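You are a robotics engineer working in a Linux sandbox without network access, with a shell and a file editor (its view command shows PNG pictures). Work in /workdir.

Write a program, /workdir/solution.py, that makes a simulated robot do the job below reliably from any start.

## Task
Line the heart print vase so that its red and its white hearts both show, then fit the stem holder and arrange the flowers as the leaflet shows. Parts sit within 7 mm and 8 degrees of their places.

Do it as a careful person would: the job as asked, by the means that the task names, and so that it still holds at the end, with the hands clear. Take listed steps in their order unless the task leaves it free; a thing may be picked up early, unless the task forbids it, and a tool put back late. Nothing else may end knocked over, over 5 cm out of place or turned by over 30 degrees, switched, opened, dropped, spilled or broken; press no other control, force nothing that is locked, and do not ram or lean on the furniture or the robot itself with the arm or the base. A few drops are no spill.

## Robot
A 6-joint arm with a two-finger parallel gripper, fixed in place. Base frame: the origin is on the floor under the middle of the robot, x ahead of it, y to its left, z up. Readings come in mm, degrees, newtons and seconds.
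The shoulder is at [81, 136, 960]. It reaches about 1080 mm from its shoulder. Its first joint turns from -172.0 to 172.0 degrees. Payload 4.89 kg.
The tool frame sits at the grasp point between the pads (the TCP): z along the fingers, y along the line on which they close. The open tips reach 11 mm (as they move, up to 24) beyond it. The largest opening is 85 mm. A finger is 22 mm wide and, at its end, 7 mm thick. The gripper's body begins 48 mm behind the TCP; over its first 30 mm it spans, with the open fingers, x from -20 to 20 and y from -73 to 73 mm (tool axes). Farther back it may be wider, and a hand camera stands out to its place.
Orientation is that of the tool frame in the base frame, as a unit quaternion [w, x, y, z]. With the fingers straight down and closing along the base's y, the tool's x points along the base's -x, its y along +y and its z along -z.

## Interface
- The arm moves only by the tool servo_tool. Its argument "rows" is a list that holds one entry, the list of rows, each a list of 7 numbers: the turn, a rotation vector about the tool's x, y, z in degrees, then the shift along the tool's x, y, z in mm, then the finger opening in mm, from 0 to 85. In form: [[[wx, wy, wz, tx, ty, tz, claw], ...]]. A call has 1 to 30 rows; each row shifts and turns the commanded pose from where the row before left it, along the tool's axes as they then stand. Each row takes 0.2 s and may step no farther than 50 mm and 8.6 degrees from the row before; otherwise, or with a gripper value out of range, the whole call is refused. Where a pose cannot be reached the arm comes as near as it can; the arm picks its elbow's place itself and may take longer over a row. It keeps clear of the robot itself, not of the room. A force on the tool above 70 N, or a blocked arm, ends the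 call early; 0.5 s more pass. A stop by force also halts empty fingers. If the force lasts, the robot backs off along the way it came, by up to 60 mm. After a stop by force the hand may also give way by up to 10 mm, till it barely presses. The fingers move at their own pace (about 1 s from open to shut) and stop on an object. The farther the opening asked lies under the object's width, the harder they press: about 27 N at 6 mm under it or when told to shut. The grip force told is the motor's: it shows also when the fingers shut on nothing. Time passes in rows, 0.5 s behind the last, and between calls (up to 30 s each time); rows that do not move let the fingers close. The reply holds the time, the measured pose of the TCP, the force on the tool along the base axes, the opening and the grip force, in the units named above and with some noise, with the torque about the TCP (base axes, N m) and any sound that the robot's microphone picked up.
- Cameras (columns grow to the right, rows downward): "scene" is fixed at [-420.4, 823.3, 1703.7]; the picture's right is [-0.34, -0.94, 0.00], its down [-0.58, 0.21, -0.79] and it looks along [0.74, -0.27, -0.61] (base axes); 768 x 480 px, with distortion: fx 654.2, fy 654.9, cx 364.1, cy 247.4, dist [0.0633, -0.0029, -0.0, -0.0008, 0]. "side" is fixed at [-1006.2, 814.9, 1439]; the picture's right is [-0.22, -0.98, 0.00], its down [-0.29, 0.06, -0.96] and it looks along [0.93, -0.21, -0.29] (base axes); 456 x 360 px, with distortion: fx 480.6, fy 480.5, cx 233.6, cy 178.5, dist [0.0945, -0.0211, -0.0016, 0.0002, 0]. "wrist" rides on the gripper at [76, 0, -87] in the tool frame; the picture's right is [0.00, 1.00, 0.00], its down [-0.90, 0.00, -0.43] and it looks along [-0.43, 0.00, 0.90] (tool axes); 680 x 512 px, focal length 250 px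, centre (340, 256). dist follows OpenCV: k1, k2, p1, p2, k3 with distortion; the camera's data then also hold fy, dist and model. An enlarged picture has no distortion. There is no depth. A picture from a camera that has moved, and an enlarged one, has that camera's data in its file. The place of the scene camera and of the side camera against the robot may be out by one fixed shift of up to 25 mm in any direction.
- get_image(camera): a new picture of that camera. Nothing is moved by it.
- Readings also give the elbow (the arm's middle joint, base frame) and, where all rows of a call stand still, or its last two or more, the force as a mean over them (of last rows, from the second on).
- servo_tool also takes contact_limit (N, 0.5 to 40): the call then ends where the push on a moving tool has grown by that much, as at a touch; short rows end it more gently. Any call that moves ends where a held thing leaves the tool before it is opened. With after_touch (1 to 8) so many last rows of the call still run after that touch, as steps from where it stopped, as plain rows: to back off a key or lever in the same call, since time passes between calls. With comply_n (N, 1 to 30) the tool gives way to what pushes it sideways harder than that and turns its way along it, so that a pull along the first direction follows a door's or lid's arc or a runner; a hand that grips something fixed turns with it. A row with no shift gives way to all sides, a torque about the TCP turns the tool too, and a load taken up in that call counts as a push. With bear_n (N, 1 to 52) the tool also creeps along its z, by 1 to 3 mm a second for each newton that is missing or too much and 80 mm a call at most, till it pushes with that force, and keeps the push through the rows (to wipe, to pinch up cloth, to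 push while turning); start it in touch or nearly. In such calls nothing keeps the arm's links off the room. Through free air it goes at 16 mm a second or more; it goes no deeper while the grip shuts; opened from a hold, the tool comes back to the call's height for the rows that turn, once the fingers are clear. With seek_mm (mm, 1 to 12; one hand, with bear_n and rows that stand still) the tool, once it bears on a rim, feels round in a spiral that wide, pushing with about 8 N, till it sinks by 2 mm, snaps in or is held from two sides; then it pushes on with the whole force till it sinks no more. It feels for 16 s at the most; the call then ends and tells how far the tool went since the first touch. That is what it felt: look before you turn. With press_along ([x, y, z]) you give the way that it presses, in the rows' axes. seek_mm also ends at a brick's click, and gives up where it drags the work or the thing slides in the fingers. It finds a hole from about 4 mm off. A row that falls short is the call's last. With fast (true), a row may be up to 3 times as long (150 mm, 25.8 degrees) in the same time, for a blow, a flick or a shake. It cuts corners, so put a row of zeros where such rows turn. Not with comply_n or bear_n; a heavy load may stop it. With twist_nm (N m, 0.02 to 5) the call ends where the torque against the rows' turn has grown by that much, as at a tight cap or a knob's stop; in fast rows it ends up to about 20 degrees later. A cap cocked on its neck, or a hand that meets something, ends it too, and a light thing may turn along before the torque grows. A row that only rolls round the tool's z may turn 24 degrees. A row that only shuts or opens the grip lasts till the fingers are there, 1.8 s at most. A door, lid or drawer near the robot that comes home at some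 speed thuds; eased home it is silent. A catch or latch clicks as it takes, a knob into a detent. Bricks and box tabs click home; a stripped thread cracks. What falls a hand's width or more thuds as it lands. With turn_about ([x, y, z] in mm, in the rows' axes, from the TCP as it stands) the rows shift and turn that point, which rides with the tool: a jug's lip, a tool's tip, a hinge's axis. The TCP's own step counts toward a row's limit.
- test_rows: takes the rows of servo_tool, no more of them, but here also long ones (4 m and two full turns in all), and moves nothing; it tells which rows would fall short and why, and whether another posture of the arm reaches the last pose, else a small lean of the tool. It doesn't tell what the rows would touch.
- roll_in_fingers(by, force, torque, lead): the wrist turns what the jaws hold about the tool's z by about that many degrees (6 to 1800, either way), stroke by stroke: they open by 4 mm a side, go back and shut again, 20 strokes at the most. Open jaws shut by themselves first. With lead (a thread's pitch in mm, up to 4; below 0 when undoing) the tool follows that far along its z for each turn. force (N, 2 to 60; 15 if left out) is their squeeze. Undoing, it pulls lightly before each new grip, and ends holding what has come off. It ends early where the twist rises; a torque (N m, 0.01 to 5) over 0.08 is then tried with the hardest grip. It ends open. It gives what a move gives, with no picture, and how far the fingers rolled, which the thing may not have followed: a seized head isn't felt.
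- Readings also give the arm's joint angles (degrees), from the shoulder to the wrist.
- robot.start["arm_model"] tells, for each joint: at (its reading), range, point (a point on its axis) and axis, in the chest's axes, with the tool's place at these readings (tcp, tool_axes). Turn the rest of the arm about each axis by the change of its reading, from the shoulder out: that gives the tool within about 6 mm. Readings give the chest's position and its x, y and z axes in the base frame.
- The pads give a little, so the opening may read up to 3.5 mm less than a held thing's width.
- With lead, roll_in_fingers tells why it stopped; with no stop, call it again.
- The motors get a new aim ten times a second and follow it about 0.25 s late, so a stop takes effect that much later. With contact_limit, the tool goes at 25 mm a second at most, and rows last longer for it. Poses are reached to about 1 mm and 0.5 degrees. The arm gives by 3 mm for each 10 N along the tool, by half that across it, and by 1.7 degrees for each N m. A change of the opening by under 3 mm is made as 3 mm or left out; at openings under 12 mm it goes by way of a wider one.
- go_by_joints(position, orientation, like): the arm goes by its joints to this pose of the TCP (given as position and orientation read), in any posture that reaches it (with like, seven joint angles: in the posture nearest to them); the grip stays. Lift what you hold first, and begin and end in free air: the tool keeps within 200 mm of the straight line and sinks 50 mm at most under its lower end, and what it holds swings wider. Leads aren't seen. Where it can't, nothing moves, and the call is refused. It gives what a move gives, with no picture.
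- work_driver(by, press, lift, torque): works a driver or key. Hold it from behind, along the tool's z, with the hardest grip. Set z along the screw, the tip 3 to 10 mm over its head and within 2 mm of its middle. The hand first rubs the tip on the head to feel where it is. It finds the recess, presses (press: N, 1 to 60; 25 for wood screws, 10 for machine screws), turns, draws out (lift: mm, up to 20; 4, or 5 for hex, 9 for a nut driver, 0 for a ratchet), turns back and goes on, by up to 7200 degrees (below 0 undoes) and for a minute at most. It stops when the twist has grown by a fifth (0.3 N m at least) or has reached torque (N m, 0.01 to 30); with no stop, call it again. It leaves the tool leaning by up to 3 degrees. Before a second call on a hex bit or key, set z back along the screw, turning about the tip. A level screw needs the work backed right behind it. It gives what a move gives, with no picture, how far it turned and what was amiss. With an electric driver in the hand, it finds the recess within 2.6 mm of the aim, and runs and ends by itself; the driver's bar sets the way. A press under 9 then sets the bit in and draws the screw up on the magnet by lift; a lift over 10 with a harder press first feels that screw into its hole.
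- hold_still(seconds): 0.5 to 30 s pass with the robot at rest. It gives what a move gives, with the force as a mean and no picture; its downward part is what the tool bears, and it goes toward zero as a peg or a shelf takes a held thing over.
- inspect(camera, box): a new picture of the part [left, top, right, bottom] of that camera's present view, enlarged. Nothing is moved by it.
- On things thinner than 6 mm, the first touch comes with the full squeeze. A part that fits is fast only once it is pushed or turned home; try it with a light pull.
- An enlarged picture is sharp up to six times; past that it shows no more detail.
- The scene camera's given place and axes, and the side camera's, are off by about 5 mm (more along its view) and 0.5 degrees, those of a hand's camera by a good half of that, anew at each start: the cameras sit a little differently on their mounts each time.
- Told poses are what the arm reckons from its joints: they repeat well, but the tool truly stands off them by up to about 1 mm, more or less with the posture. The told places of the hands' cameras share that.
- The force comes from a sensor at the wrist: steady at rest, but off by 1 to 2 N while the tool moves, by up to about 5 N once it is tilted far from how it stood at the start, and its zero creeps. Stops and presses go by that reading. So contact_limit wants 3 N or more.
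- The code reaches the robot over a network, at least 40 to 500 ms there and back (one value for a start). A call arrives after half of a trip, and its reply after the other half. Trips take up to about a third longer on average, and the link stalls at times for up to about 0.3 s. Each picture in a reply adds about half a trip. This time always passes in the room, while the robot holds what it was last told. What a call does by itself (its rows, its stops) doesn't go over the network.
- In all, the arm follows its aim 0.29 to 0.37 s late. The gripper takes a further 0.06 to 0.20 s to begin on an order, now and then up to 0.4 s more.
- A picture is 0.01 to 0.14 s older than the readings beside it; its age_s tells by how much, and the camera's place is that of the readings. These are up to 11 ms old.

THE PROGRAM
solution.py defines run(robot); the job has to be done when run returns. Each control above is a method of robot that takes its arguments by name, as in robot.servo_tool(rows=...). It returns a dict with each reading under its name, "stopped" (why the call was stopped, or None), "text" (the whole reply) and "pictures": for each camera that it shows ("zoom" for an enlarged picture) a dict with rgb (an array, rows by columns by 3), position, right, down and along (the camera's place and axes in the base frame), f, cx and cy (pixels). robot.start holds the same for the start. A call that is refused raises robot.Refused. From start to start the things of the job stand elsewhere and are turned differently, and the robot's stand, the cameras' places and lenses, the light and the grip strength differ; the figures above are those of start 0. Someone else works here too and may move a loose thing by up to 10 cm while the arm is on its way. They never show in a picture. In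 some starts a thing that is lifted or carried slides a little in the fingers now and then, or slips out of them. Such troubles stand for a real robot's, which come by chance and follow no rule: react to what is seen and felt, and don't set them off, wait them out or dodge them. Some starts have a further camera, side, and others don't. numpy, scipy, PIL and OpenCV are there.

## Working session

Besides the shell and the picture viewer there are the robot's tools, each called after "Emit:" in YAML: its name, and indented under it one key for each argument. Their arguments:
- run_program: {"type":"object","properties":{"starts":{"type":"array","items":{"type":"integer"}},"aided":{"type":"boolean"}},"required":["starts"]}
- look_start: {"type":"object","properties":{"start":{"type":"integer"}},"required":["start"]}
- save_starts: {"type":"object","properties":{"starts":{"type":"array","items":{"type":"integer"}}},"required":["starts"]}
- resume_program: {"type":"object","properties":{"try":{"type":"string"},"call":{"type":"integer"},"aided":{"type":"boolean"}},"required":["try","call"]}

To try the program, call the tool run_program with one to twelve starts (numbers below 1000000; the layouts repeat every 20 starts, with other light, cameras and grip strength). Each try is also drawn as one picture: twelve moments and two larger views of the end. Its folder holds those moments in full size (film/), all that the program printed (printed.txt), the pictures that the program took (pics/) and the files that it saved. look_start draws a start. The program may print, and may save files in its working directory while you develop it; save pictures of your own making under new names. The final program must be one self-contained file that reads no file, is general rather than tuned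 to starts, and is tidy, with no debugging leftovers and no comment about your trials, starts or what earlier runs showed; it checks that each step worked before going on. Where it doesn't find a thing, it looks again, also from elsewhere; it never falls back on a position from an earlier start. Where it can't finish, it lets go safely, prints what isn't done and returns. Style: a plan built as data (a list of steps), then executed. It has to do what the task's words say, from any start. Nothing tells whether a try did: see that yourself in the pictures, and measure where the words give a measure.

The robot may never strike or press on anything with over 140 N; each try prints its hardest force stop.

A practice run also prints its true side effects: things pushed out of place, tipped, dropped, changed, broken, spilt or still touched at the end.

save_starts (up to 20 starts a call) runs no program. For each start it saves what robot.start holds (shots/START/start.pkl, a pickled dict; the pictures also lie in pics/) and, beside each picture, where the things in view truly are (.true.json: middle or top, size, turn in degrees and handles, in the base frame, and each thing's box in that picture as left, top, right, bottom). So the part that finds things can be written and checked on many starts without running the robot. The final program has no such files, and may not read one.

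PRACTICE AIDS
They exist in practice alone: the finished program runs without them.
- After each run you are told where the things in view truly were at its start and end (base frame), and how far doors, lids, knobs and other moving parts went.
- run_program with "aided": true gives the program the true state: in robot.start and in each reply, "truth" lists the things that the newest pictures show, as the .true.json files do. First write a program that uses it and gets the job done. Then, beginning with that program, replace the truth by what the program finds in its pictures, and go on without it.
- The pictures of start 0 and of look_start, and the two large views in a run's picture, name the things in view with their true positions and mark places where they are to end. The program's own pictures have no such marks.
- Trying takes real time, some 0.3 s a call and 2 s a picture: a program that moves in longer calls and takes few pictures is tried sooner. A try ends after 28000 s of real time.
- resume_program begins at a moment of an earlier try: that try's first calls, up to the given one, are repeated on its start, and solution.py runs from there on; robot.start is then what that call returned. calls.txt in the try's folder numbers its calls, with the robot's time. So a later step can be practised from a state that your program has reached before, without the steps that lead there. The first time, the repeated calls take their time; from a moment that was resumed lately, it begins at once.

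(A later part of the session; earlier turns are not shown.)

```bash
cd /workdir && cat src/f_job.py | head -420
```

```text
# ---------------------------------------------------------------- the job

@dataclass(eq=False)
class Part:
    """The vase, the liner or the holder: how to find it, and where it was last seen."""
    name: str
    edges: object
    guesses: object
    shape: np.ndarray
    heights: list       # that its origin has on whatever it may stand on, the likeliest first
    pose: tuple = None


@dataclass(eq=False)
class Stem:
    kind: Kind
    pose: tuple
    source: int         # the number of its hole in the block
    state: str = "waiting"      # or "taken", "lost", "lying", "planted"
    neck: float = 0.0   # the neck's shift that the camera shows at a fresh grip
    misses: int = 0


@dataclass
class Hole:
    mouth: np.ndarray
    axis: np.ndarray
    depth: float

    @classmethod
    def of(cls, holder, angle):
        """The hole at an angle from the heart's long axis; None for the middle one."""
        if angle is None:
            return cls(placed(holder, KNOB_HEIGHT * UP), holder[1][:, 2], MIDDLE_DEPTH)
        lean = np.radians(HOLE_LEAN)
        return cls(placed(holder, HOLE_RING * heading(angle)),
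                   holder[1] @ (np.sin(lean) * heading(angle) + np.cos(lean) * UP), HOLE_DEPTH)

    def stem_pose(self, across, height=None):
        """A stem's pose with its tip so far above the mouth, or else fully home."""
        height = -self.depth if height is None else height
        return self.mouth + height * self.axis, frame(self.axis, across)

    def rest_pose(self, across):
        """The pose of a stem that is home and leans outwards as far as the hole lets it."""
        axis = unit(self.axis + 0.11 * self.axis * [1, 1, 0])
        return self.mouth - self.depth * axis, frame(axis, across)


def grasp_pose(stem, kind, azimuth, lean):
    axes = leaning(azimuth, lean, stem[1][:, 2])
    return placed(stem, (kind.length - kind.hold) * UP) - 12 * axes[:, 2], axes


def around(centre, radius):
    return centre + radius * np.vstack([LEVEL, -LEVEL])


def sweep(poses, by, count=4):
    """All positions and axes that the poses pass while they shift by a vector."""
    shares = np.linspace(0, 1, count)[:, None]
    return (np.concatenate([position + shares * by for position, _ in poses]),
            np.repeat([axes for _, axes in poses], count, 0))


class Job:
    def __init__(self, robot):
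        self.robot, self.arm = robot, Arm(robot)
        grounds = TABLE + BOARD_HEIGHT, TABLE
        seats = SEAT, SEAT + SHOULDER_THICK
        self.vase = Part("vase", vase_edges, vase_guesses, tube_balls(VASE_RADIUS, VASE_HEIGHT),
                         [TABLE + VASE_HEIGHT])
        self.liner = Part("pink liner", liner_edges, partial(rim_guesses, radius=LINER_RADIUS),
                          tube_balls(LINER_RADIUS, LINER_HEIGHT), [z + LINER_HEIGHT for z in grounds])
        self.holder = Part("stem holder", holder_edges, holder_guesses, holder_balls(),
                           [*(z + HOLDER_DEPTH for z in grounds), *seats])
        self.spare_liners, self.stems, self.block = [], [], None
        self.held, self.in_hand, self.sure = None, None, False

    def those(self, state):
        return [stem for stem in self.stems if stem.state == state]

    # ---- moving about

    def obstacles(self, without=None):
        unplaced = [without, self.held, *self.those("lost")]
        things = [t for t in (self.vase, self.liner, self.holder, *self.stems)
                  if t.pose is not None and t not in unplaced]
        return np.vstack([balls_at(t.pose, self.shape(t)) for t in things]
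                         + [balls_at(pose, self.liner.shape) for pose in self.spare_liners] + [NO_BALLS])

    @staticmethod
    def shape(thing):
        return stem_balls(thing.kind) if isinstance(thing, Stem) else thing.shape

    def held_pose(self):
        return compose(self.arm.pose, self.in_hand)

    def tool_for(self, pose):
        """The tool's pose that gives the held thing this pose."""
        return compose(pose, invert(self.in_hand))

    def hold(self, thing, pose):
        """Notes that the fingers hold a thing, and where it is."""
        self.held, self.in_hand = thing, compose(invert(self.arm.pose), pose)

    def load(self):
        return balls_at(self.in_hand, self.shape(self.held)) if self.held else NO_BALLS

    def travel(self, goal, opening=None):
        """Goes to a pose by a clear way; empty fingers take the given opening."""
        opening = None if self.held else opening
        if opening is not None and abs(opening - self.arm.opening) > 1:
            if room(*sweep([self.arm.pose], 0, 1), opening, self.obstacles())[0] > 5:
                self.arm.opening = opening
        self.arm.move(*self.arm.route(goal, self.obstacles(), self.load()))
        if opening is not None and abs(opening - self.arm.gap) > 2:
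            self.arm.grip(opening)

    def view(self, target, radius, side=0.0, tilt=20.0, distance=270.0):
        """Goes where the camera has a target in sight, as near to the wish as can be, and looks."""
        for more, less, farther in itertools.product((0, 10, 20, 30), (1, 0.5, 0), (0, 60)):
            pose = self.arm.viewpoint(target, bearing(target) + side * less, tilt + more,
                                      distance + farther + 70 * bool(self.held), 0.6 * bool(self.held))
            if (self.arm.spare_reach(*pose) > 12
                    and room(*sweep([pose], 0, 1), 85, self.obstacles(), self.load())[0] > 20):
                self.travel(pose, 85)
                return self.arm.look(around(target, radius))
        raise Trouble("there is no place to look from")

    def overview(self, attempt=0):
        """Wide pictures from high above the table; each attempt looks from other places."""
        views, middle = [], TABLE_BEARING + (0, -12, 12)[attempt % 3]
        for azimuth in middle + np.array([-18, 0, 18]):
            pose = (660 - 40 * (attempt % 3)) * heading(azimuth) + (TABLE + 400) * UP, leaning(azimuth, 15)
            self.travel(pose, 85)
            views.append(self.arm.look(around(800 * heading(azimuth) + (TABLE + 60) * UP, 290)))
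        return Grid(830 * heading(middle), 450, 2.0), views

    # ---- finding things

    def is_pink(self, views, pose):
        points = placed(pose, np.vstack([circle(18, z, 8) for z in (-20, -50, -80)]))
        shares = [likeness(v.sample(v.project(points)), "pink")[v.inside(v.project(points))]
                  for v in views]
        return np.append(np.concatenate(shares), 0).mean() > 0.5

    def looks_right(self, part, views, pose):
        if part is self.vase:
            return max(heart_print(v, pose[0][None])[0] for v in views) > 0.07
        return part is not self.liner or self.is_pink(views, pose)

    def spot(self, part, grid, views, heights):
        """Takes the likeliest place of a part in wide pictures as its own, if there is one."""
        guesses = [next((guess for guess in part.guesses(grid, views, z, count=8)
                         if self.looks_right(part, views, guess)), None) for z in heights]
        guesses = [guess for guess in guesses if guess is not None]
        if len(guesses) > 1:
            guesses.sort(key=lambda guess: -fit(views, part.edges, guess, (3, 3, 0.5, 0.1, 0.1, 3))[1])
        if guesses:
            self.place(part, self.like_before(part, guesses[0]))

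    def liners(self, grid, views):
        """The liners that stand on the board."""
        return [pose for pose in self.liner.guesses(grid, views, self.liner.heights[0], count=8)
                if fit(views, liner_edges, pose, (4, 4, 4, 0.1, 0.1, 0.1))[1] > 0.55]

    def like_before(self, part, pose):
        """The holder's holes repeat every 45 degrees; this keeps each hole's name."""
        if part is self.holder and part.pose is not None:
            steps = np.round(turn_of(part.pose[1] @ pose[1].T)[2] / 45)
            return pose[0], pose[1] @ turn(45 * steps * UP)
        return pose

    def place(self, part, pose):
        """Notes where a part is; the holder takes the arrangement along."""
        if part is self.holder and self.those("planted"):
            for thing in (self.vase, self.liner, *self.those("planted")):
                thing.pose = compose(pose, compose(invert(part.pose), thing.pose))
        part.pose = pose

    def refit(self, part, views, heights=None):
        """Measures a part in close pictures, and tells whether it was there."""
        slack = (3, 3, 0.5, 0.1, 0.1, 3 if part is self.holder else 0.01)
        fits = []
        for z in heights or part.heights[:1]:
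            start = np.append(part.pose[0][:2], z), part.pose[1]
            for guess in [start] + part.guesses(Grid(part.pose[0], 45, 0.8), views, z, count=1):
                pose, quality = fit(views, part.edges, self.like_before(part, guess), slack, (2, 1.2, 0.8))
                fits.append((quality - 0.05 * (z != part.heights[0]), z, pose))
        quality, z, pose = max(fits, key=lambda found: found[0])
        if quality < 0.45 or not self.looks_right(part, views, pose):
            return False
        part.heights.sort(key=lambda height: abs(height - z))
        self.place(part, pose)
        return True

    def find(self, part):
        """Measures a part from close by, and searches for it if it isn't where it was."""
        for attempt in range(4):
            if attempt:
                self.spot(part, *self.overview(attempt - 1), part.heights)
            target = part.pose[0] - 30 * UP * (part is not self.holder)
            if self.refit(part, [self.view(target, 70 if part is self.holder else 110)], part.heights):
                return
        raise Trouble(f"the {part.name} was not found")

    def find_stems(self):
        """Measures the block of stems from two sides, and searches for it if need be."""
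        known = {stem.source: stem.kind for stem in self.those("waiting")}
        yaws = bearing(self.block[1][:, 0]) + np.array(sorted(range(-45, 46), key=abs))
        for attempt in range(4):
            guess = find_block(*self.overview(attempt - 1), known, yaws)[0] if attempt else self.block
            middle = guess[0] + 110 * UP
            views = [self.view(middle, 190, side, 30, 330) for side in (-12, 33)]
            pose, kinds, scores = find_block(Grid(middle, 240, 1.5), views, known, yaws)
            if min(scores.values()) > 0.1 and np.mean(list(scores.values())) > 0.35:
                self.place_stems(pose, kinds)
                return
        raise Trouble("the stems were not found in their block")

    def find_lost(self, stem, hole):
        """Searches for a stem that has left the fingers: in its old hole, its new one, or lying flat."""
        kind, middle = stem.kind, np.append(stem.pose[0][:2], TABLE + 60)
        in_holes = [("waiting", self.in_block(stem), BLOCK_HEIGHT - BLOCK_FLOOR, 0.4),
                    ("planted", hole.rest_pose(self.holder.pose[1][:, 0]), hole.depth, 0.4)]
        for attempt in range(3):
            grid, views = self.overview(attempt - 1) if attempt else (Grid(middle, 330, 2.0), [
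                self.view(middle, 230, side, tilt, 380) for side, tilt in ((-35, 15), (0, 0), (35, 15), (0, 35))])
            lying = (("lying", find_lying(grid, views, kind, z), 0, 0.58) for z in (TABLE, TABLE + BLOCK_HEIGHT))
            for places in (in_holes, lying):
                surplus, state, pose = max(((presence(views, pose, kind, sunk) - needed, state, pose)
                                            for state, pose, sunk, needed in places), key=lambda found: found[0])
                if surplus > 0:
                    stem.state, stem.pose = state, pose
                    return
        raise Trouble(f"the {kind.name} that fell was not found")

    def in_block(self, stem):
        return placed(self.block, BLOCK_HOLES[stem.source]), self.block[1]

    def place_stems(self, block, kinds):
        self.block = block
        if not self.stems:
            self.stems = [Stem(kind, None, hole) for hole, kind in kinds.items()]
        for stem in self.those("waiting"):
            stem.pose = self.in_block(stem)

    def survey(self):
        """Finds the kit, and the camera's mounting error from four views of the holder."""
        for attempt in range(4):
            grid, views = self.overview(attempt)
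            for part in (self.vase, self.liner, self.holder):
                self.spot(part, grid, views, part.heights[:1])
            if any(part.pose is None for part in (self.vase, self.liner, self.holder)):
                continue
            self.stems = []
            self.place_stems(*find_block(grid, views)[:2])
            self.spare_liners = [pose for pose in self.liners(grid, views) if not self.is_pink(views, pose)]
            close = [self.view(self.holder.pose[0], 70, side, tilt, distance) for side, tilt, distance
                     in ((-50, 15, 290), (0, 5, 260), (45, 20, 300), (-15, 38, 270))]
            mount, pose, error = calibrate(close, self.holder.pose)
            if error < 0.3:
                self.arm.mount, self.holder.pose = mount, pose
                self.name_holes()
                return
        raise Trouble("the kit was not found")

    def name_holes(self):
        """Lets the holder's y axis point along the board, away from the robot."""
        position, axes = self.holder.pose
        away = bearing(self.liner.pose[0] - position)
        steps = np.round(wrap(away - bearing(axes[:, 1])) / 45)
        self.holder.pose = position, axes @ turn(45 * steps * UP)

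    # ---- liner and holder

    def pick(self, part, below, opening, squeeze, width):
        """Takes a part from above, with the finger tips so far below its origin."""
        def grasp(azimuth):
            axes = leaning(azimuth, 25)
            return part.pose[0] - below * UP - finger_reach(width) * axes[:, 2], axes

        def worth(azimuth):
            way = sweep([grasp(azimuth)], 50 * UP)
            return (min(room(*way, opening, obstacles).min(), self.arm.spare_reach(*way).min(), 25)
                    - 0.05 * abs(azimuth - out + 10))

        def check(allowed):
            before = part.pose[0]
            view = self.arm.look(placed(part.pose, part.shape[:, :3] * 1.3))
            if not self.refit(part, [view]) or np.linalg.norm(part.pose[0] - before) > allowed:
                raise Trouble(f"the {part.name} is not where it was")

        out, obstacles = bearing(part.pose[0]), self.obstacles(without=part)
        azimuth = max(out + np.arange(-60, 61, 10), key=worth)
        self.travel(shifted(grasp(azimuth), 45 * UP), opening)
        check(15)
        self.arm.settle(shifted(grasp(azimuth), 45 * UP))
        if self.arm.feel(-45 * UP, 4, 5):
            raise Trouble("something is in the fingers' way")
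        check(3.5)
        self.arm.settle(grasp(azimuth))
        self.arm.grip(squeeze)
        if abs(self.arm.gap - width) > 2.5:
            raise Trouble(f"the {part.name} is not between the fingers")
        if part is self.liner:
            part.pose = part.pose[0], frame(UP, self.arm.pose[1][:, 0])
        self.hold(part, part.pose)
        self.arm.shift(50 * UP, step=10)

    def see_held_part(self, beside=np.zeros((0, 3))):
        """Measures how the liner or the holder sits in the fingers, and gives the picture."""
        part, pose = self.held, self.held_pose()
        view = self.arm.look(np.vstack([placed(pose, part.shape[:, :3] * 1.35), beside]))
        edges, plain, slack = part.edges, view, np.ones(6)
        if part is self.liner:
            pose = pose[0], frame(pose[1][:, 2], self.arm.pose[1][:, 0])
            edges, plain, slack[5] = partial(liner_edges, width=self.arm.gap), view.only("pink"), 0.02
        fits = [fit([view], edges, pose, slack, (1.3, 0.9, 0.7))]
        for swing in (0, -5, 5, -11, 11):
            start = pose[0], turn(swing * self.arm.pose[1][:, 1]) @ pose[1]
            start = fit([plain], edges, start, 4.5 * slack, (8, 6, 4, 2.5, 1.5))[0]
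            fits.append(fit([view], edges, start, slack, (1.3, 0.9, 0.7)))
            best, quality = max(fits, key=lambda found: found[1])
            if quality > 0.8:
                break
        if quality < 0.55:
            raise Trouble(f"the {part.name} is not seen in the fingers")
        self.hold(part, best)
        return view

    def let_go(self, opening, away):
        self.held.pose = self.held_pose()
        self.held = None
        self.arm.grip(opening)
        self.arm.shift(away, step=15)

    def over_vase(self, height, axes):
        """Brings the held part so high over the vase's rim, and measures both in one picture."""
        for _ in range(3):
            rim = self.vase.pose[0]
            self.travel(self.tool_for((rim + height * UP, axes)))
            rim, clearness = lip_centre(self.see_held_part(rim + circle(VASE_RADIUS + 12)), rim)
            if clearness > 0.17:
                self.vase.pose = rim, LEVEL
                return rim
            self.find(self.vase)
        raise Trouble("the vase is not seen under the hand")

    def nest(self, pose, drop, sink, play, force):
        """Lowers a round foot, `drop` below the held part's origin, by `sink` into an opening.

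        At `pose` the foot is level with the opening, and in its middle as far as can be
        seen. It is set down at one spot after another, the likeliest first, till it sinks.
        """
        def hits(offset):
            return np.exp(-(np.linalg.norm((spots - offset)[..., :2], axis=-1) / play) ** 4)

        spots = Grid(np.zeros(2), 6, 0.3).points.reshape(-1, 3)
        chance, spot = (4 + (spots ** 2).sum(1)) ** -3, np.zeros(3)
        for count in range(30):
            before, foot = self.in_hand, placed(self.in_hand, -drop * UP)
            self.arm.settle(self.tool_for(shifted(pose, spot + 5 * UP)), foot)
            self.arm.feel(-(sink + 7) * UP, force * (1 + count / 20), 2)
            self.see_held_part()
            slid = np.linalg.norm(placed(self.in_hand, -drop * UP) - foot) > play + 0.7
            if not slid and self.held is self.holder:   # its firm grip is steadier than the pictures
                self.in_hand = before
            offset = placed(self.held_pose(), -drop * UP) - placed(pose, -drop * UP)
            if offset[2] < -0.55 * sink:
                return
            self.arm.shift((5 - offset[2]) * UP)
            if not slid:
                chance *= 1 - 0.8 * hits(offset)
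                spot = spots[np.argmax(hits(spots[:, None]) @ chance)]
        self.arm.shift(45 * UP, step=10)
        raise Trouble(f"the {self.held.name} does not go in")

    def is_lined(self):
        """Looks whether the liner stands in the vase, and measures it if so."""
        self.find(self.vase)
        seat = np.append(self.vase.pose[0][:2], TABLE + VASE_FLOOR + LINER_HEIGHT), LEVEL
        view = self.arm.look(around(seat[0] - 40 * UP, 90))
        pose, quality = fit([view.only("pink")], liner_outline, seat, (2, 2, 0.5, 0.3, 0.3, 0.01))
        if quality > 0.53:
            self.liner.pose = pose
        return quality > 0.53

    def is_seated(self):
        """Looks whether the holder sits flush on the vase."""
        self.find(self.holder)
        off = self.holder.pose[0] - self.vase.pose[0] - FLANGE_THICK * UP
        return np.linalg.norm(off) < 9 and abs(off[2]) < 4.5

    def line_vase(self):
        if not self.held:
            if self.is_lined():
                return
            self.find(self.liner)
            self.pick(self.liner, 14, 85, 69, 71)
        axes = turn((bearing(self.vase.pose[0]) + 180) * UP)
        rim = self.over_vase(LINER_HEIGHT + 25, axes)
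        near_side = 0.7 * axes[:, 0]    # a touch swings the liner's foot away from the robot
        self.nest((rim + near_side + LINER_HEIGHT * UP, axes), LINER_HEIGHT, 14, 1.4, 3)
        tips = placed(self.arm.pose, finger_reach(self.arm.gap) * UP)
        self.arm.feel((rim[2] + 7 - tips[2]) * UP, 4, 5)
        self.let_go(85, 50 * UP)
        if not self.is_lined():
            raise Trouble("the liner is not seen in the vase")

    def fit_holder(self):
        off_centre = (self.liner.pose[0] - self.vase.pose[0]) * [1, 1, 0]
        if not self.held:
            if self.is_seated():
                return
            self.pick(self.holder, 12 - KNOB_HEIGHT, 45, 14, 2 * KNOB_RADIUS)
        axes = self.best_turn(self.vase.pose[0] + FLANGE_THICK * UP)
        seat = self.over_vase(FLANGE_THICK + 55, axes) + FLANGE_THICK * UP, axes
        liner_below = VASE_HEIGHT - VASE_FLOOR - LINER_HEIGHT
```

```bash
cd /workdir && cat src/f_job.py | sed -n 421,800p
```

```text
        plug = HOLDER_DEPTH - FLANGE_THICK - liner_below
        self.nest(shifted(seat, off_centre / 2 + plug * UP), HOLDER_DEPTH, 11, 1.5, 4)
        for _ in range(3):
            self.nest(shifted(seat, SHOULDER_THICK * UP), FLANGE_THICK, SHOULDER_THICK, 0.8, 8)
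            self.arm.feel(-8 * UP, 14, 1.5)
            self.see_held_part()
            if placed(self.arm.pose, self.in_hand[0])[2] < seat[0][2] + 3:
                break
        else:
            self.arm.shift(45 * UP, step=10)
            raise Trouble("the holder does not go home")
        self.let_go(45, 45 * UP)
        self.holder.heights.sort(key=lambda height: abs(height - SEAT))
        if not self.is_seated():
            raise Trouble("the holder is not flush with the vase")

    def best_turn(self, position):
        """The holder's axes on the vase: the heart as square to the robot as the hand's room allows."""
        best, most = None, -np.inf
        for yaw in bearing(position) - 90 + np.array([0, 10, 20, -10, 30]):
            holder = position, turn(yaw * UP)
            obstacles, least = balls_at(holder, self.holder.shape), 9.0
            for kind, angle in ARRANGEMENT:
                hole = Hole.of(holder, angle)
                least = min(least, self.ways_in(kind, hole, holder, obstacles)[0][0])
                obstacles = np.vstack([obstacles, balls_at(hole.stem_pose(holder[1][:, 0]), stem_balls(kind))])
            if least > most + 1:
                best, most = holder[1], least
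        return best

    # ---- stems

    def rank_grasps(self, kind, stem, azimuths, leans, lift, obstacles, sight):
        """Ways to hold a stem and move it by `lift`, as (leeway, azimuth, lean), best first."""
        choices = list(itertools.product(azimuths, leans))
        poses = [grasp_pose(stem, kind, azimuth, lean) for azimuth, lean in choices]
        way, opening = sweep(poses, lift), 2 * kind.head + 10
        leeway = np.min([room(*way, opening, obstacles), 2 * self.arm.spare_reach(*way),
                         lowest(*way, opening) - stem[0][2] + 14], 0).reshape(len(choices), -1).min(1)
        if sight:
            tip = placed(stem, sight * UP)
            eyes = np.array([self.arm.eye_pose(shifted(pose, sight * stem[1][:, 2]))[0] for pose in poses])
            rays, others = unit(eyes - tip), obstacles[obstacles[:, 2] > tip[2] + 8]
            off = np.linalg.norm(np.cross(others[:, None, :3] - tip, rays), axis=-1) - others[:, 3:]
            leeway = np.minimum(leeway, off.min(0, initial=100) + 10)
        out = bearing(stem[0])
        return sorted(((gap, *choice) for gap, choice in zip(leeway, choices)), reverse=True,
                      key=lambda c: min(c[0], 20) - 0.1 * abs(c[2] - 33) - 0.02 * abs(c[1] - out))

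    def ways_in(self, kind, hole, holder, obstacles, leans=range(25, 56, 6)):
        across = holder[1][:, 0]
        azimuths = ([bearing(across) + 90] if kind is HEART
                    else bearing(hole.mouth) + np.arange(-100, 101, 10))
        return self.rank_grasps(kind, hole.stem_pose(across), azimuths, leans, (hole.depth + 18) * hole.axis,
                                obstacles, 0 if kind is HEART else hole.depth + 8)

    def ways_out(self, stem, lean):
        out, obstacles, sight = bearing(stem.pose[0]), self.obstacles(without=stem), 45
        if stem.state == "lying":
            azimuths = bearing(stem.pose[1][:, 2]) + np.array([0] if stem.kind is HEART else [0, -20, 20])
            obstacles, sight = np.vstack([obstacles, balls_at(self.block, block_balls())]), 0
        elif stem.kind is HEART:
            azimuths = [out + wrap(bearing(stem.pose[1][:, 1]) - out, 180)]
        else:
            azimuths = out + np.arange(-60, 61, 10)
        return self.rank_grasps(stem.kind, stem.pose, azimuths, [lean], 50 * UP, obstacles, sight)

    def best_grasp(self, stem, hole):
        """The way to hold a stem that leaves most room, both where it is and at its hole."""
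        pairs = {}
        for way in self.ways_in(stem.kind, hole, self.holder.pose, self.obstacles()):
            if way[2] not in pairs:
                pairs[way[2]] = way, self.ways_out(stem, way[2])[0]
        return max(pairs.values(), key=lambda pair: min(pair[0][0], pair[1][0], 14))[1]

    def see_standing(self, stem):
        """Measures a stem in the block, and tells whether it is there."""
        kind, sunk = stem.kind, BLOCK_HEIGHT - BLOCK_FLOOR
        top = placed(stem.pose, kind.length * UP)
        if kind is HEART:
            view = self.arm.look(around(top - 20 * UP, 45))
            pose, quality = fit_heart(view, stem.pose, (0, -4, 4) if stem.state == "planted" else (0,))
            if quality > 0.7:
                stem.pose = pose
            return quality > 0.7
        foot = placed(stem.pose, sunk * UP)
        view = self.arm.look(np.vstack([around(foot, 25), around(top - 20 * UP, 20)]))
        end, head, seen = trace(view, stem.pose, kind, sunk, 7)
        found = ray_to_plane(view, end, foot, UP)
        ahead = unit((found - view.eye) * [1, 1, 0])
        found += 2.3 * ahead
        if seen < 0.7 or head_colour(view, stem.pose, kind) != kind.colour or np.linalg.norm(found - foot) > 8:
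            return False
        axes = frame(head + ahead * ((found - foot) @ ahead) - found, stem.pose[1][:, 0])
        stem.pose = found - sunk * axes[:, 2], axes
        return True

    def see_neck(self, pose, kind):
        view = self.arm.look(around(placed(pose, kind.neck * UP), 28))
        return neck_shift(view, pose[0], pose[1][:, 2], kind)

    def grip_stem(self, stem, azimuth, lean):
        """Shuts the fingers, which are already about its head, on a stem; tells whether they hold it."""
        self.arm.settle(grasp_pose(stem.pose, stem.kind, azimuth, lean))
        self.arm.grip(stem.kind.squeeze)
        if self.arm.gap > stem.kind.squeeze + 2:
            self.hold(stem, stem.pose)
            stem.neck = self.see_neck(stem.pose, stem.kind)
        return self.held is stem

    def take_lying(self, stem, hole):
        """Takes a fallen stem by its head, if the hand has room there."""
        kind = stem.kind
        leeway, azimuth, lean = self.best_grasp(stem, hole)
        if leeway < 0:
            return
        above = shifted(grasp_pose(stem.pose, kind, azimuth, lean), 70 * UP)
        self.travel(above, 2 * kind.head + 10)
        self.arm.settle(above)
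        stem.state = "lost"
        if self.arm.feel(-70 * UP, 3, 3):
            self.arm.shift(2.5 * UP)
        self.arm.grip(kind.squeeze)
        if not self.arm.squeezing:
            raise Trouble(f"the fallen {kind.name} is not between the fingers")
        stem.state, self.sure = "taken", False
        self.hold(stem, stem.pose)
        self.arm.shift(70 * UP, step=8)

    def take_stem(self, kind, hole):
        """Takes a fallen stem of a kind or else draws the nearest from the block, as its hole calls for."""
        for stem in self.those("lying"):
            self.take_lying(stem, hole)
        if self.held:
            return
        if not any(stem.kind is kind for stem in self.those("waiting")):
            raise Trouble(f"the fallen {kind.name} lies where the hand has no room")
        opening = 2 * kind.head + 14
        for attempt in range(4):
            if attempt or kind is HEART:
                self.find_stems()
            stem = min((s for s in self.those("waiting") if s.kind is kind),
                       key=lambda s: np.linalg.norm(s.pose[0]))
            _, azimuth, lean = self.best_grasp(stem, hole)
            self.travel(shifted(grasp_pose(stem.pose, kind, azimuth, lean), 45 * UP), opening)
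            if not self.see_standing(stem):
                continue
            _, azimuth, lean = self.ways_out(stem, lean)[0] if kind is HEART else (_, azimuth, lean)
            self.arm.settle(shifted(grasp_pose(stem.pose, kind, azimuth, lean), 45 * UP))
            if self.arm.feel(-45 * UP, 4, 5) or not (kind is HEART or self.see_standing(stem)):
                self.arm.shift(45 * UP)
                continue
            if self.grip_stem(stem, azimuth, lean):
                stem.state = "taken"
                self.arm.shift(52 * stem.pose[1][:, 2], step=8)
                self.sure = kind is not HEART and self.see_tip(7, 4)
                return
            self.arm.grip(opening)
            self.arm.shift(45 * UP)
        raise Trouble(f"no {kind.name} could be taken")

    def tip_seen(self, view, swing):
        """The held stem's pose as a picture shows it, and the share of it that is seen."""
        kind, pose = self.held.kind, self.held_pose()
        end, head, seen = trace(view, pose, kind, 0, swing)
        end += 1.3 * frame(end - view.eye, pose[1][:, 2])[:, 0]
        tip = ray_to_sphere(view, end, head, kind.length - kind.hold)
        for _ in range(2):
            axis = unit(head - tip)
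            head = head + axis * (neck_shift(view, tip, axis, kind) - self.held.neck)
            tip = ray_to_sphere(view, end, head, kind.length - kind.hold)
        return (tip, frame(head - tip, pose[1][:, 0])), seen

    def see_tip(self, swing, allowed):
        """Measures the held stem, and tells whether it was about where it was thought to be."""
        pose = self.held_pose()
        neck = placed(pose, (self.held.kind.neck + 10) * UP)
        found, seen = self.tip_seen(self.arm.look(np.vstack([around(pose[0], 1.7 * swing), neck])), swing)
        if seen > 0.8:
            self.hold(self.held, found)
        return seen > 0.8 and np.linalg.norm(found[0] - pose[0]) < allowed

    def see_held_stem(self, axes):
        """Measures the held stem beside the vase, where nothing hides it, till two looks agree."""
        out = heading(bearing(self.holder.pose[0]))
        for ahead, side, swing in ((115, 60, 12), (115, 60, 35), (130, 35, 12), (115, 80, 12),
                                   (150, 60, 35), (150, 35, 12), (150, 10, 35), (150, 60, 12)):
            tip = self.holder.pose[0] - ahead * out + side * np.cross(UP, out) + 25 * UP
            pose = tip - axes @ self.in_hand[0], axes
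            if room(*sweep([pose], 0, 1), self.arm.gap, self.obstacles(), self.load())[0] > 10:
                self.travel(pose)
                if self.see_tip(swing, 3):
                    return
        raise Trouble(f"the {self.held.kind.name} is not seen in the fingers")

    def over_hole(self, angle, azimuth, lean, height):
        """The tool's pose that has the held stem in line with its hole."""
        hole = Hole.of(self.holder.pose, angle)
        across = self.holder.pose[1][:, 0]
        if self.held.kind is HEART:
            held = leaning(azimuth, lean) @ self.in_hand[1][:, 0]
            across = across * np.sign(across @ held)
        else:
            across = leaning(azimuth, lean, hole.axis) @ self.in_hand[1][:, 0]
        search = 2.2 * heading(137.0 * self.held.misses) * (self.held.misses > 2)
        return self.tool_for(shifted(hole.stem_pose(across, height), search))

    def aim(self, angle, azimuth, lean):
        """Brings the held stem's tip just over its hole."""
        kind, doubted = self.held.kind, None
        for _ in range(5):
            if not self.sure:
                self.see_held_stem(leaning(azimuth, lean))
            self.sure = False
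            self.travel(self.over_hole(angle, azimuth, lean, 14))
            pose = self.held_pose()
            view = self.arm.look(np.vstack([placed(self.holder.pose, circle(FLANGE_RADIUS + 4, 0, 8)),
                                            placed(pose, [(kind.neck + 10) * UP])]))
            if not self.refit(self.holder, [view]):
                self.arm.shift(40 * pose[1][:, 2])
                self.find(self.holder)
                continue
            found, seen = self.tip_seen(view, 8) if kind is not HEART else (pose, 0)
            confirmed = doubted is not None and np.linalg.norm(doubted - self.in_hand[0]) < 2
            if seen > 0.8 and 2.5 < np.linalg.norm(found[0] - pose[0]) < 16 and not confirmed:
                doubted = self.in_hand[0]
                continue
            self.arm.settle(self.over_hole(angle, azimuth, lean, 5), self.in_hand[0])
            return
        raise Trouble(f"the {kind.name} could not be brought over its hole")

    def push_in(self, hole):
        """Lowers the held stem till it meets something, and gives its tip's depth in the hole."""
        def depth():
            return (hole.mouth - self.held_pose()[0]) @ hole.axis

        stem = self.held
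        if self.arm.feel((depth() - ENGAGED) * hole.axis, 3, 2):
            return depth()
        for force in (3, 6, 9):
            self.arm.feel((depth() - hole.depth - 10) * hole.axis, force, 3)
            if force > 3 or abs(depth() - hole.depth) > 3:
                slide = self.see_neck(self.held_pose(), stem.kind) - stem.neck
                self.hold(stem, shifted(self.held_pose(), slide * hole.axis))
            if not ENGAGED < depth() < hole.depth - 3:
                break
        return depth()

    def insert(self, angle):
        """Brings the held stem home in its hole and lets go of it."""
        stem, kind = self.held, self.held.kind
        for _ in range(6):
            hole = Hole.of(self.holder.pose, angle)
            _, azimuth, lean = self.ways_in(kind, hole, self.holder.pose, self.obstacles(),
                                            [angle_between(-self.in_hand[1][:, 2], UP)])[0]
            self.aim(angle, azimuth, lean)
            hole = Hole.of(self.holder.pose, angle)
            depth = self.push_in(hole)
            if ENGAGED + 1 < depth < hole.depth + 7:
                stem.state = "lost"     # till it has been seen in its hole
                self.let_go(2 * kind.head + 10, 45 * hole.axis)
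                stem.pose = hole.rest_pose(self.holder.pose[1][:, 0])
                return
            stem.misses += 1
            if stem.misses > 1 and abs(depth) < 8:      # the touch shows where the tip is
                stem.neck -= depth
            self.arm.shift((depth + 14) * hole.axis, step=10)
        raise Trouble(f"the {kind.name} does not go into its hole")

    def plant(self, kind, angle):
        hole = Hole.of(self.holder.pose, angle)
        for stem in self.those("lost"):
            self.find_lost(stem, hole)
            if stem.state == "planted":
                return
        if not self.held:
            self.take_stem(kind, hole)
        stem = self.held
        self.insert(angle)
        if not self.is_planted(stem):
            raise Trouble(f"the {kind.name} is not seen in its hole")
        stem.state = "planted"

    def is_planted(self, stem):
        """Looks whether a stem stands in its hole; red heads tell by themselves, others need the stem."""
        kind = stem.kind
        view = self.arm.look(np.vstack([around(placed(stem.pose, (kind.length - 20) * UP), 30),
                                        around(placed(stem.pose, HOLE_DEPTH * UP), 20)]))
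        return (head_colour(view, stem.pose, kind) == kind.colour
                and (kind.colour == "red" or trace(view, stem.pose, kind, HOLE_DEPTH, 4)[2] > 0.7))

    def square_heart(self):
        """Turns the heart in its hole till it lies along the line of two opposite holes."""
        heart = next(stem for stem in self.stems if stem.kind is HEART)
        wanted = bearing(self.holder.pose[1][:, 0])
        for _ in range(4):
            heart.state = "planted"
            azimuth = wanted + 90 + wrap(bearing(heart.pose[1][:, 0]) - wanted, 180)
            self.travel(shifted(grasp_pose(heart.pose, HEART, azimuth, 31), 45 * UP), 2 * HEART.head + 10)
            if not self.see_standing(heart):
                raise Trouble("the heart is not seen in the holder")
            error = wrap(bearing(heart.pose[1][:, 0]) - wanted, 180)
            if abs(error) < 3:
                return
            self.arm.settle(shifted(grasp_pose(heart.pose, HEART, wanted + 90 + error, 31), 45 * UP))
            self.arm.feel(-45 * UP, 4, 5)
            if not self.grip_stem(heart, wanted + 90 + error, 31):
                raise Trouble("the heart could not be taken")
            self.arm.move(self.tool_for((heart.pose[0], heart.pose[1] @ turn(-error * UP))))
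            self.let_go(2 * HEART.head + 10, 45 * UP)
        raise Trouble("the heart stays askew")

    def stand_clear(self):
        self.view(self.holder.pose[0] + 80 * UP, 140, 0, 35, 380)

    # ---- when something goes wrong

    def recover(self):
        """Finds out whether the fingers still hold their load, and backs off."""
        self.arm.grip(self.arm.opening)
        if self.held and not self.arm.squeezing:
            if isinstance(self.held, Stem):
                self.held.state, self.held.pose = "lost", self.held_pose()
            self.held = None
        if not self.held:
            self.arm.grip(self.arm.opening + 20)
        self.arm.feel(40 * UP, 6, 5)

    def put_back(self):
        """Sets a held thing down where it was taken from; a stem feels for its hole."""
        if not self.held:
            return
        home = self.held.pose
        for aside in (0 * UP, *circle(2.5, 0, 6), *circle(5, 0, 10)):
            self.travel(self.tool_for(shifted(home, aside + 50 * UP)))
            self.arm.feel(-56 * UP)
            if self.held_pose()[0][2] < home[0][2] + 15:
                break
            self.arm.shift(15 * UP)
        self.let_go(self.arm.gap + 14, 60 * UP)


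# ---------------------------------------------------------------- the plan

# The leaflet's view from above: angles run anticlockwise from the heart's long axis.
ARRANGEMENT = [(HEART, None), (WHITE_BUD, 45), (WHITE_BUD, 225), (PINK_BUD, 135), (PINK_BUD, 315),
               (ROSE, 90), (ROSE, 0), (ROSE, 180), (ROSE, 270)]

PLAN = [("find the kit", Job.survey, ()),
        ("line the vase with the pink liner", Job.line_vase, ()),
        ("fit the stem holder", Job.fit_holder, ()),
        ("put the heart pick in the middle hole", Job.plant, ARRANGEMENT[0]),
        ("square the heart with the holes", Job.square_heart, ()),
        *((f"put a {kind.name} in the hole at {angle} degrees", Job.plant, (kind, angle))
          for kind, angle in ARRANGEMENT[1:]),
        ("take the hand clear", Job.stand_clear, ())]


def carry_out(job, name, action, arguments):
    """Tries one step up to six times, and tells whether it worked."""
    for _ in range(6):
        try:
            action(job, *arguments)
            return True
        except (Trouble, job.robot.Refused) as trouble:
            print(f"Trying to {name}: {trouble}.")
        with contextlib.suppress(Trouble, job.robot.Refused):
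            job.recover()
    return False


def run(robot):
    job = Job(robot)
    for number, step in enumerate(PLAN):
        if not carry_out(job, *step):
            with contextlib.suppress(Trouble, robot.Refused):
                job.put_back()
            print("Not done:", "; ".join(name for name, _, _ in PLAN[number:]))
            return
    print("All done.")
```

```bash
cd /workdir && cat src/d_stems.py
```

```text
# ---------------------------------------------------------------- flowers and heart pick

@dataclass(frozen=True)
class Kind:
    name: str
    colour: str
    length: float       # from the stem's tip to the top of the head
    neck: float         # from the tip to where the head's colour begins
    collar: float       # the radius there
    head: float         # half the head's width
    squeeze: float      # the opening that holds it
    hold: float = 12.0  # how far below its top it is held
    stem_colour: str = "green"

    @property
    def bare(self):
        return self.length - 58


ROSE = Kind("red rose", "red", 169.0, 137.7, 10.3, 19.0, 24.0)
PINK_BUD = Kind("pink rosebud", "pink", 135.0, 107.5, 8.5, 15.5, 20.0)
WHITE_BUD = Kind("white rosebud", "white", 135.0, 107.5, 8.5, 15.5, 20.0)
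HEART = Kind("heart pick", "red", 201.0, 160.5, 4.0, 25.0, 44.0, 15.0, "pale")
BUNCH = [HEART] + 2 * [WHITE_BUD] + 2 * [PINK_BUD] + 4 * [ROSE]
BLOCK_HOLES = np.array([[x, y, 0.0] for y in (-62, 0, 62) for x in (-75, 0, 75)])


def ramp(value, low, high):
    return np.clip((value - low) / (high - low), 0, 1)


def greenness(rgb):
    r, g, b = np.moveaxis(rgb + 4, -1, 0)
    return 1 - np.maximum(r, b) / g


def likeness(rgb, colour):
    """How much each pixel looks like a colour, from 0 to 1."""
    r, g, b = np.moveaxis(rgb + 4, -1, 0)
    if colour == "green":
        return ramp(greenness(rgb), 0.08, 0.22)
    if colour == "red":
        return ramp(g / r, 0.42, 0.3)
    if colour == "pink":
        return ramp(g / r, 0.3, 0.4) * ramp(r * b / g ** 2, 1.15, 1.35)
    low, high = np.minimum(np.minimum(r, g), b), np.maximum(np.maximum(r, g), b)
    if colour == "white":
        return ramp(low / high, 0.6, 0.75)
    return ramp(low, 20, 120)


def head_points(kind):
    """Points well inside the head; a stem's origin is its tip, and z runs up the stem."""
    if kind is HEART:
        return np.array([[0, 0, kind.length - drop] for drop in (12, 18, 24, 30)], float)
    return np.vstack([circle(7, kind.length - drop, 3) for drop in (11, 22)])


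def head_colour(view, pose, kind):
    """A white head takes on the hue of what lights it, so it is told by not being red or pink."""
    rgb = view.sample(view.project(placed(pose, head_points(kind))))
    shares = {"red": likeness(rgb, "red").mean(), "pink": likeness(rgb, "pink").mean(), "white": 0.3}
    return max(shares, key=shares.get)


def standing_scores(grid, views):
    """For each kind, how much it seems to stand upright in the block at each cell."""
    floor = TABLE + BLOCK_FLOOR

    def swept(view, colour, points):
        image = likeness(view.rgb, colour)
        return np.mean([view.sample(view.project(grid.points + point), image)
                        * view.inside(view.project(grid.points + point)) for point in points], 0)

    bare = [z * UP for z in TABLE + BLOCK_HEIGHT + np.arange(3, 50, 9)]
    stem = np.mean([swept(v, "green", bare) for v in views], 0)
    scores = {}
    for kind in set(BUNCH):
        heads = [swept(v, kind.colour, head_points(kind) + floor * UP) for v in views]
        scores[kind] = np.min(heads, 0) ** 2 if kind is HEART else stem * np.mean(heads, 0)
    return scores


def find_block(grid, views, kinds=None, yaws=range(-90, 90, 2)):
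    """The block's pose at its holes' floor, the kinds in its holes, and each hole's score.

    `kinds` maps the numbers of the filled holes to their kinds, where these are known.
    """
    scores = {kind: cv2.blur(cv2.dilate(np.float32(score), np.ones((3, 3))), (3, 3))
              for kind, score in standing_scores(grid, views).items()}
    anything = np.max(list(scores.values()), 0)
    maps = ({hole: scores[kind] for hole, kind in kinds.items()} if kinds
            else dict.fromkeys(range(len(BLOCK_HOLES)), anything))
    yaw, cell = grid.best_pattern(list(maps.values()), BLOCK_HOLES[list(maps)], yaws)
    pose = grid.points[cell] + (TABLE + BLOCK_FLOOR) * UP, turn(yaw * UP)
    table = np.array([[grid.read_at(scores[kind], offset)[cell] for kind in BUNCH]
                      for offset in BLOCK_HOLES @ pose[1].T])
    if not kinds:
        kinds = {hole: BUNCH[i] for hole, i in zip(*linear_sum_assignment(-table))}
    return pose, kinds, {hole: table[hole, BUNCH.index(kind)] for hole, kind in kinds.items()}


def stick_image(view, kind):
    """How much each pixel looks like a thin stem of this kind."""
    image = likeness(view.rgb, kind.stem_colour)
    return ramp(cv2.morphologyEx(image, cv2.MORPH_TOPHAT, np.ones((21, 21))), 0.1, 0.4)


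def presence(views, pose, kind, sunk):
    """How much a stem seems to be at a pose, from 0 to 1; the worst view does not count.

    A stem that is `sunk` in a hole has play there, and is looked for more loosely.
    """
    stick = placed(pose, np.arange(sunk + 3, kind.neck - 15, 4)[:, None] * UP)
    shares = []
    for view in views:
        size = int((8 if sunk else 2) * view.scale(pose[0])) | 1
        image = cv2.dilate(stick_image(view, kind), np.ones((size, size)))
        head = view.sample(view.project(placed(pose, head_points(kind))))
        shares.append(np.mean(view.sample(view.project(stick), image) * view.inside(view.project(stick)))
                      * min(1.0, 0.3 + likeness(head, kind.colour).mean()))
    return np.mean(sorted(shares)[1:])


def find_lying(grid, views, kind, ground):
    """The likeliest pose of a stem that lies on level ground."""
    axes = frame(np.array([1, 0, 0.04 if kind is HEART else 0.1]), LEVEL[1])
    stations = np.arange(-15, kind.length - 6, 6)
    marks = (ground + 2) * UP + stations[:, None] * axes[:, 2]
    sticks = [stick_image(view, kind) for view in views]
    heads = [likeness(view.rgb, kind.colour) - stick for view, stick in zip(views, sticks)]
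    gaps = [-stick for stick in sticks]
    scores = []
    for station, mark in zip(stations, marks):
        images = gaps if station < 0 else sticks if station < kind.neck else heads
        scores.append(sum(np.multiply(*grid.flatten(view, mark[2], image))
                          for view, image in zip(views, images)))
    yaw, cell = grid.best_pattern(scores, marks, np.arange(0, 360, 1.5))
    return grid.points[cell] + (ground + 2) * UP, turn(yaw * UP) @ axes


def heart_body():
    """The puffed heart on top of its stick."""
    u = np.radians(np.arange(-80, 130, 7))
    lobe = np.column_stack([10.6 + 13.6 * np.cos(u) + 2.5 * np.sin(u), 0 * u, 1 + 15.4 * np.sin(u)])
    rim = np.vstack([lobe, lobe * [-1, 1, 1], [[0, 0, -27.8]]])
    return np.vstack([rim * np.cos(w) + [0, 7.9 * np.sin(w), HEART.length - 17.5]
                      for w in np.radians(np.arange(-75, 76, 15))])


def heart_edges(view, pose):
    points, tangents = outline(view, pose, heart_body(), 90)
    out = np.abs(points[:, 0])
    keep = (out > 14) | ((out > 4) & (points[:, 2] < HEART.length - 25))
    return points[keep], tangents[keep]


def fit_heart(view, pose, rises):
    """The upright heart's pose, and the share of its outline that is seen."""
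    fits = []
    for rise, yaw in itertools.product(rises, (0, -15, 15)):
        guess = pose[0] + rise * UP, pose[1] @ turn(yaw * UP)
        fits.append(fit([view], heart_edges, guess, (1.5, 1.5, 0.4, 1.5, 1.5, 15), (6, 4, 2.5, 1.5, 1)))
        if fits[-1][1] > 0.93:
            break
    return max(fits, key=lambda found: found[1])


def trace(view, stem, kind, end, swing):
    """Follows a stem from its neck to where it ends in the picture.

    `end` is how far from the tip it should end, `swing` how far that end may be off.
    Gives the end and the neck, both on the plane through the supposed stem that faces
    the camera, and the share of the stem that was seen.
    """
    tip, axis = stem[0], stem[1][:, 2]
    side = unit(np.cross(axis, view.eye - tip))
    step, last = 0.25, kind.bare if kind.stem_colour == "green" else end + 60
    along = np.arange(end - 1.7 * swing - 5, last, step)
    across = np.arange(-swing - 12, swing + 12.01, step)
    rgb = view.sample(view.project(tip + along[:, None, None] * axis + across[:, None] * side))
    strip = likeness(rgb, kind.stem_colour)
    if kind.stem_colour == "green":     # light from warm surroundings dulls the green
        green = greenness(rgb)
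        beside = np.percentile(green, 70, axis=1, keepdims=True)
        strip = np.maximum(strip, ramp(green, -0.15, -0.03) * ramp(green - beside, 0.1, 0.22))
    core = ndimage.uniform_filter1d(strip, 15, axis=1)
    ridge = core - 0.5 * (np.roll(core, 16, 1) + np.roll(core, -16, 1))

    def columns(at_end, at_head, rows):
        share = (along[rows] - end) / (kind.length - kind.hold - end)
        offsets = np.multiply.outer(at_end, 1 - share) + np.multiply.outer(at_head, share)
        return np.clip(np.round((offsets - across[0]) / step).astype(int), 0, len(across) - 1)

    at_end, at_head = np.meshgrid(np.arange(-swing, swing + 0.1, step), np.arange(-5, 5.1, step))
    rows = np.flatnonzero(along > end + 3)[::5]
    score = ridge[rows, columns(at_end, at_head, rows)].mean(-1)
    best = np.unravel_index(ndimage.gaussian_filter(score, 1).argmax(), score.shape)
    at_end, at_head = at_end[best], at_head[best]

    rows = np.arange(len(along))
    line = columns(at_end, at_head, rows)
    middle = ndimage.uniform_filter1d(strip, 7, axis=1)[rows, line]
    level = np.percentile(middle[along > end], 75 if kind.stem_colour == "green" else 30)
    on = np.minimum(middle, level) * (ridge[rows, line] > 0.05 * level)
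    gain = on - 0.5 * level
    first = np.cumsum(np.where((gain < 0) & (along > end + swing + 4), 0.05 * gain, gain)).argmin()
    seen = float(np.mean(on[first:] > max(0.5 * level, 0.2))) * (0 < first < len(along) - 80)
    head = tip + (kind.length - kind.hold) * axis + at_head * side
    return tip + along[first] * axis + across[line[first]] * side, head, seen


def ray_to_plane(view, point, origin, normal):
    ray = point - view.eye
    return view.eye + ray * ((origin - view.eye) @ normal) / (ray @ normal)


def ray_to_sphere(view, point, centre, radius):
    """The far point where the line of sight through `point` meets a sphere."""
    ray = unit(point - view.eye)
    nearest = view.eye + ray * ((centre - view.eye) @ ray)
    return nearest + ray * np.sqrt(max(radius ** 2 - np.sum((nearest - centre) ** 2), 0))


def neck_shift(view, tip, axis, kind):
    """How much farther up a supposed stem than expected its colour gives way to the head's."""
    side, sight = unit(np.cross(axis, view.eye - tip)), unit(view.eye - tip - kind.neck * axis)
    hidden = kind.collar * (sight @ axis) / np.linalg.norm(np.cross(sight, axis))
    shifts = np.arange(-18, 18, 0.2)
    points = tip + (kind.neck - hidden + shifts)[:, None] * axis
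    rgb = view.sample(view.project(points[:, None] + np.linspace(-1.2, 1.2, 9)[:, None] * side)).mean(1)
    hue = np.clip(np.log((rgb[:, 1] + 4) / (rgb[:, 0] + 4)), -0.7, 0.7)
    return shifts[ndimage.gaussian_filter1d(hue, 4, order=1).argmin()]
```

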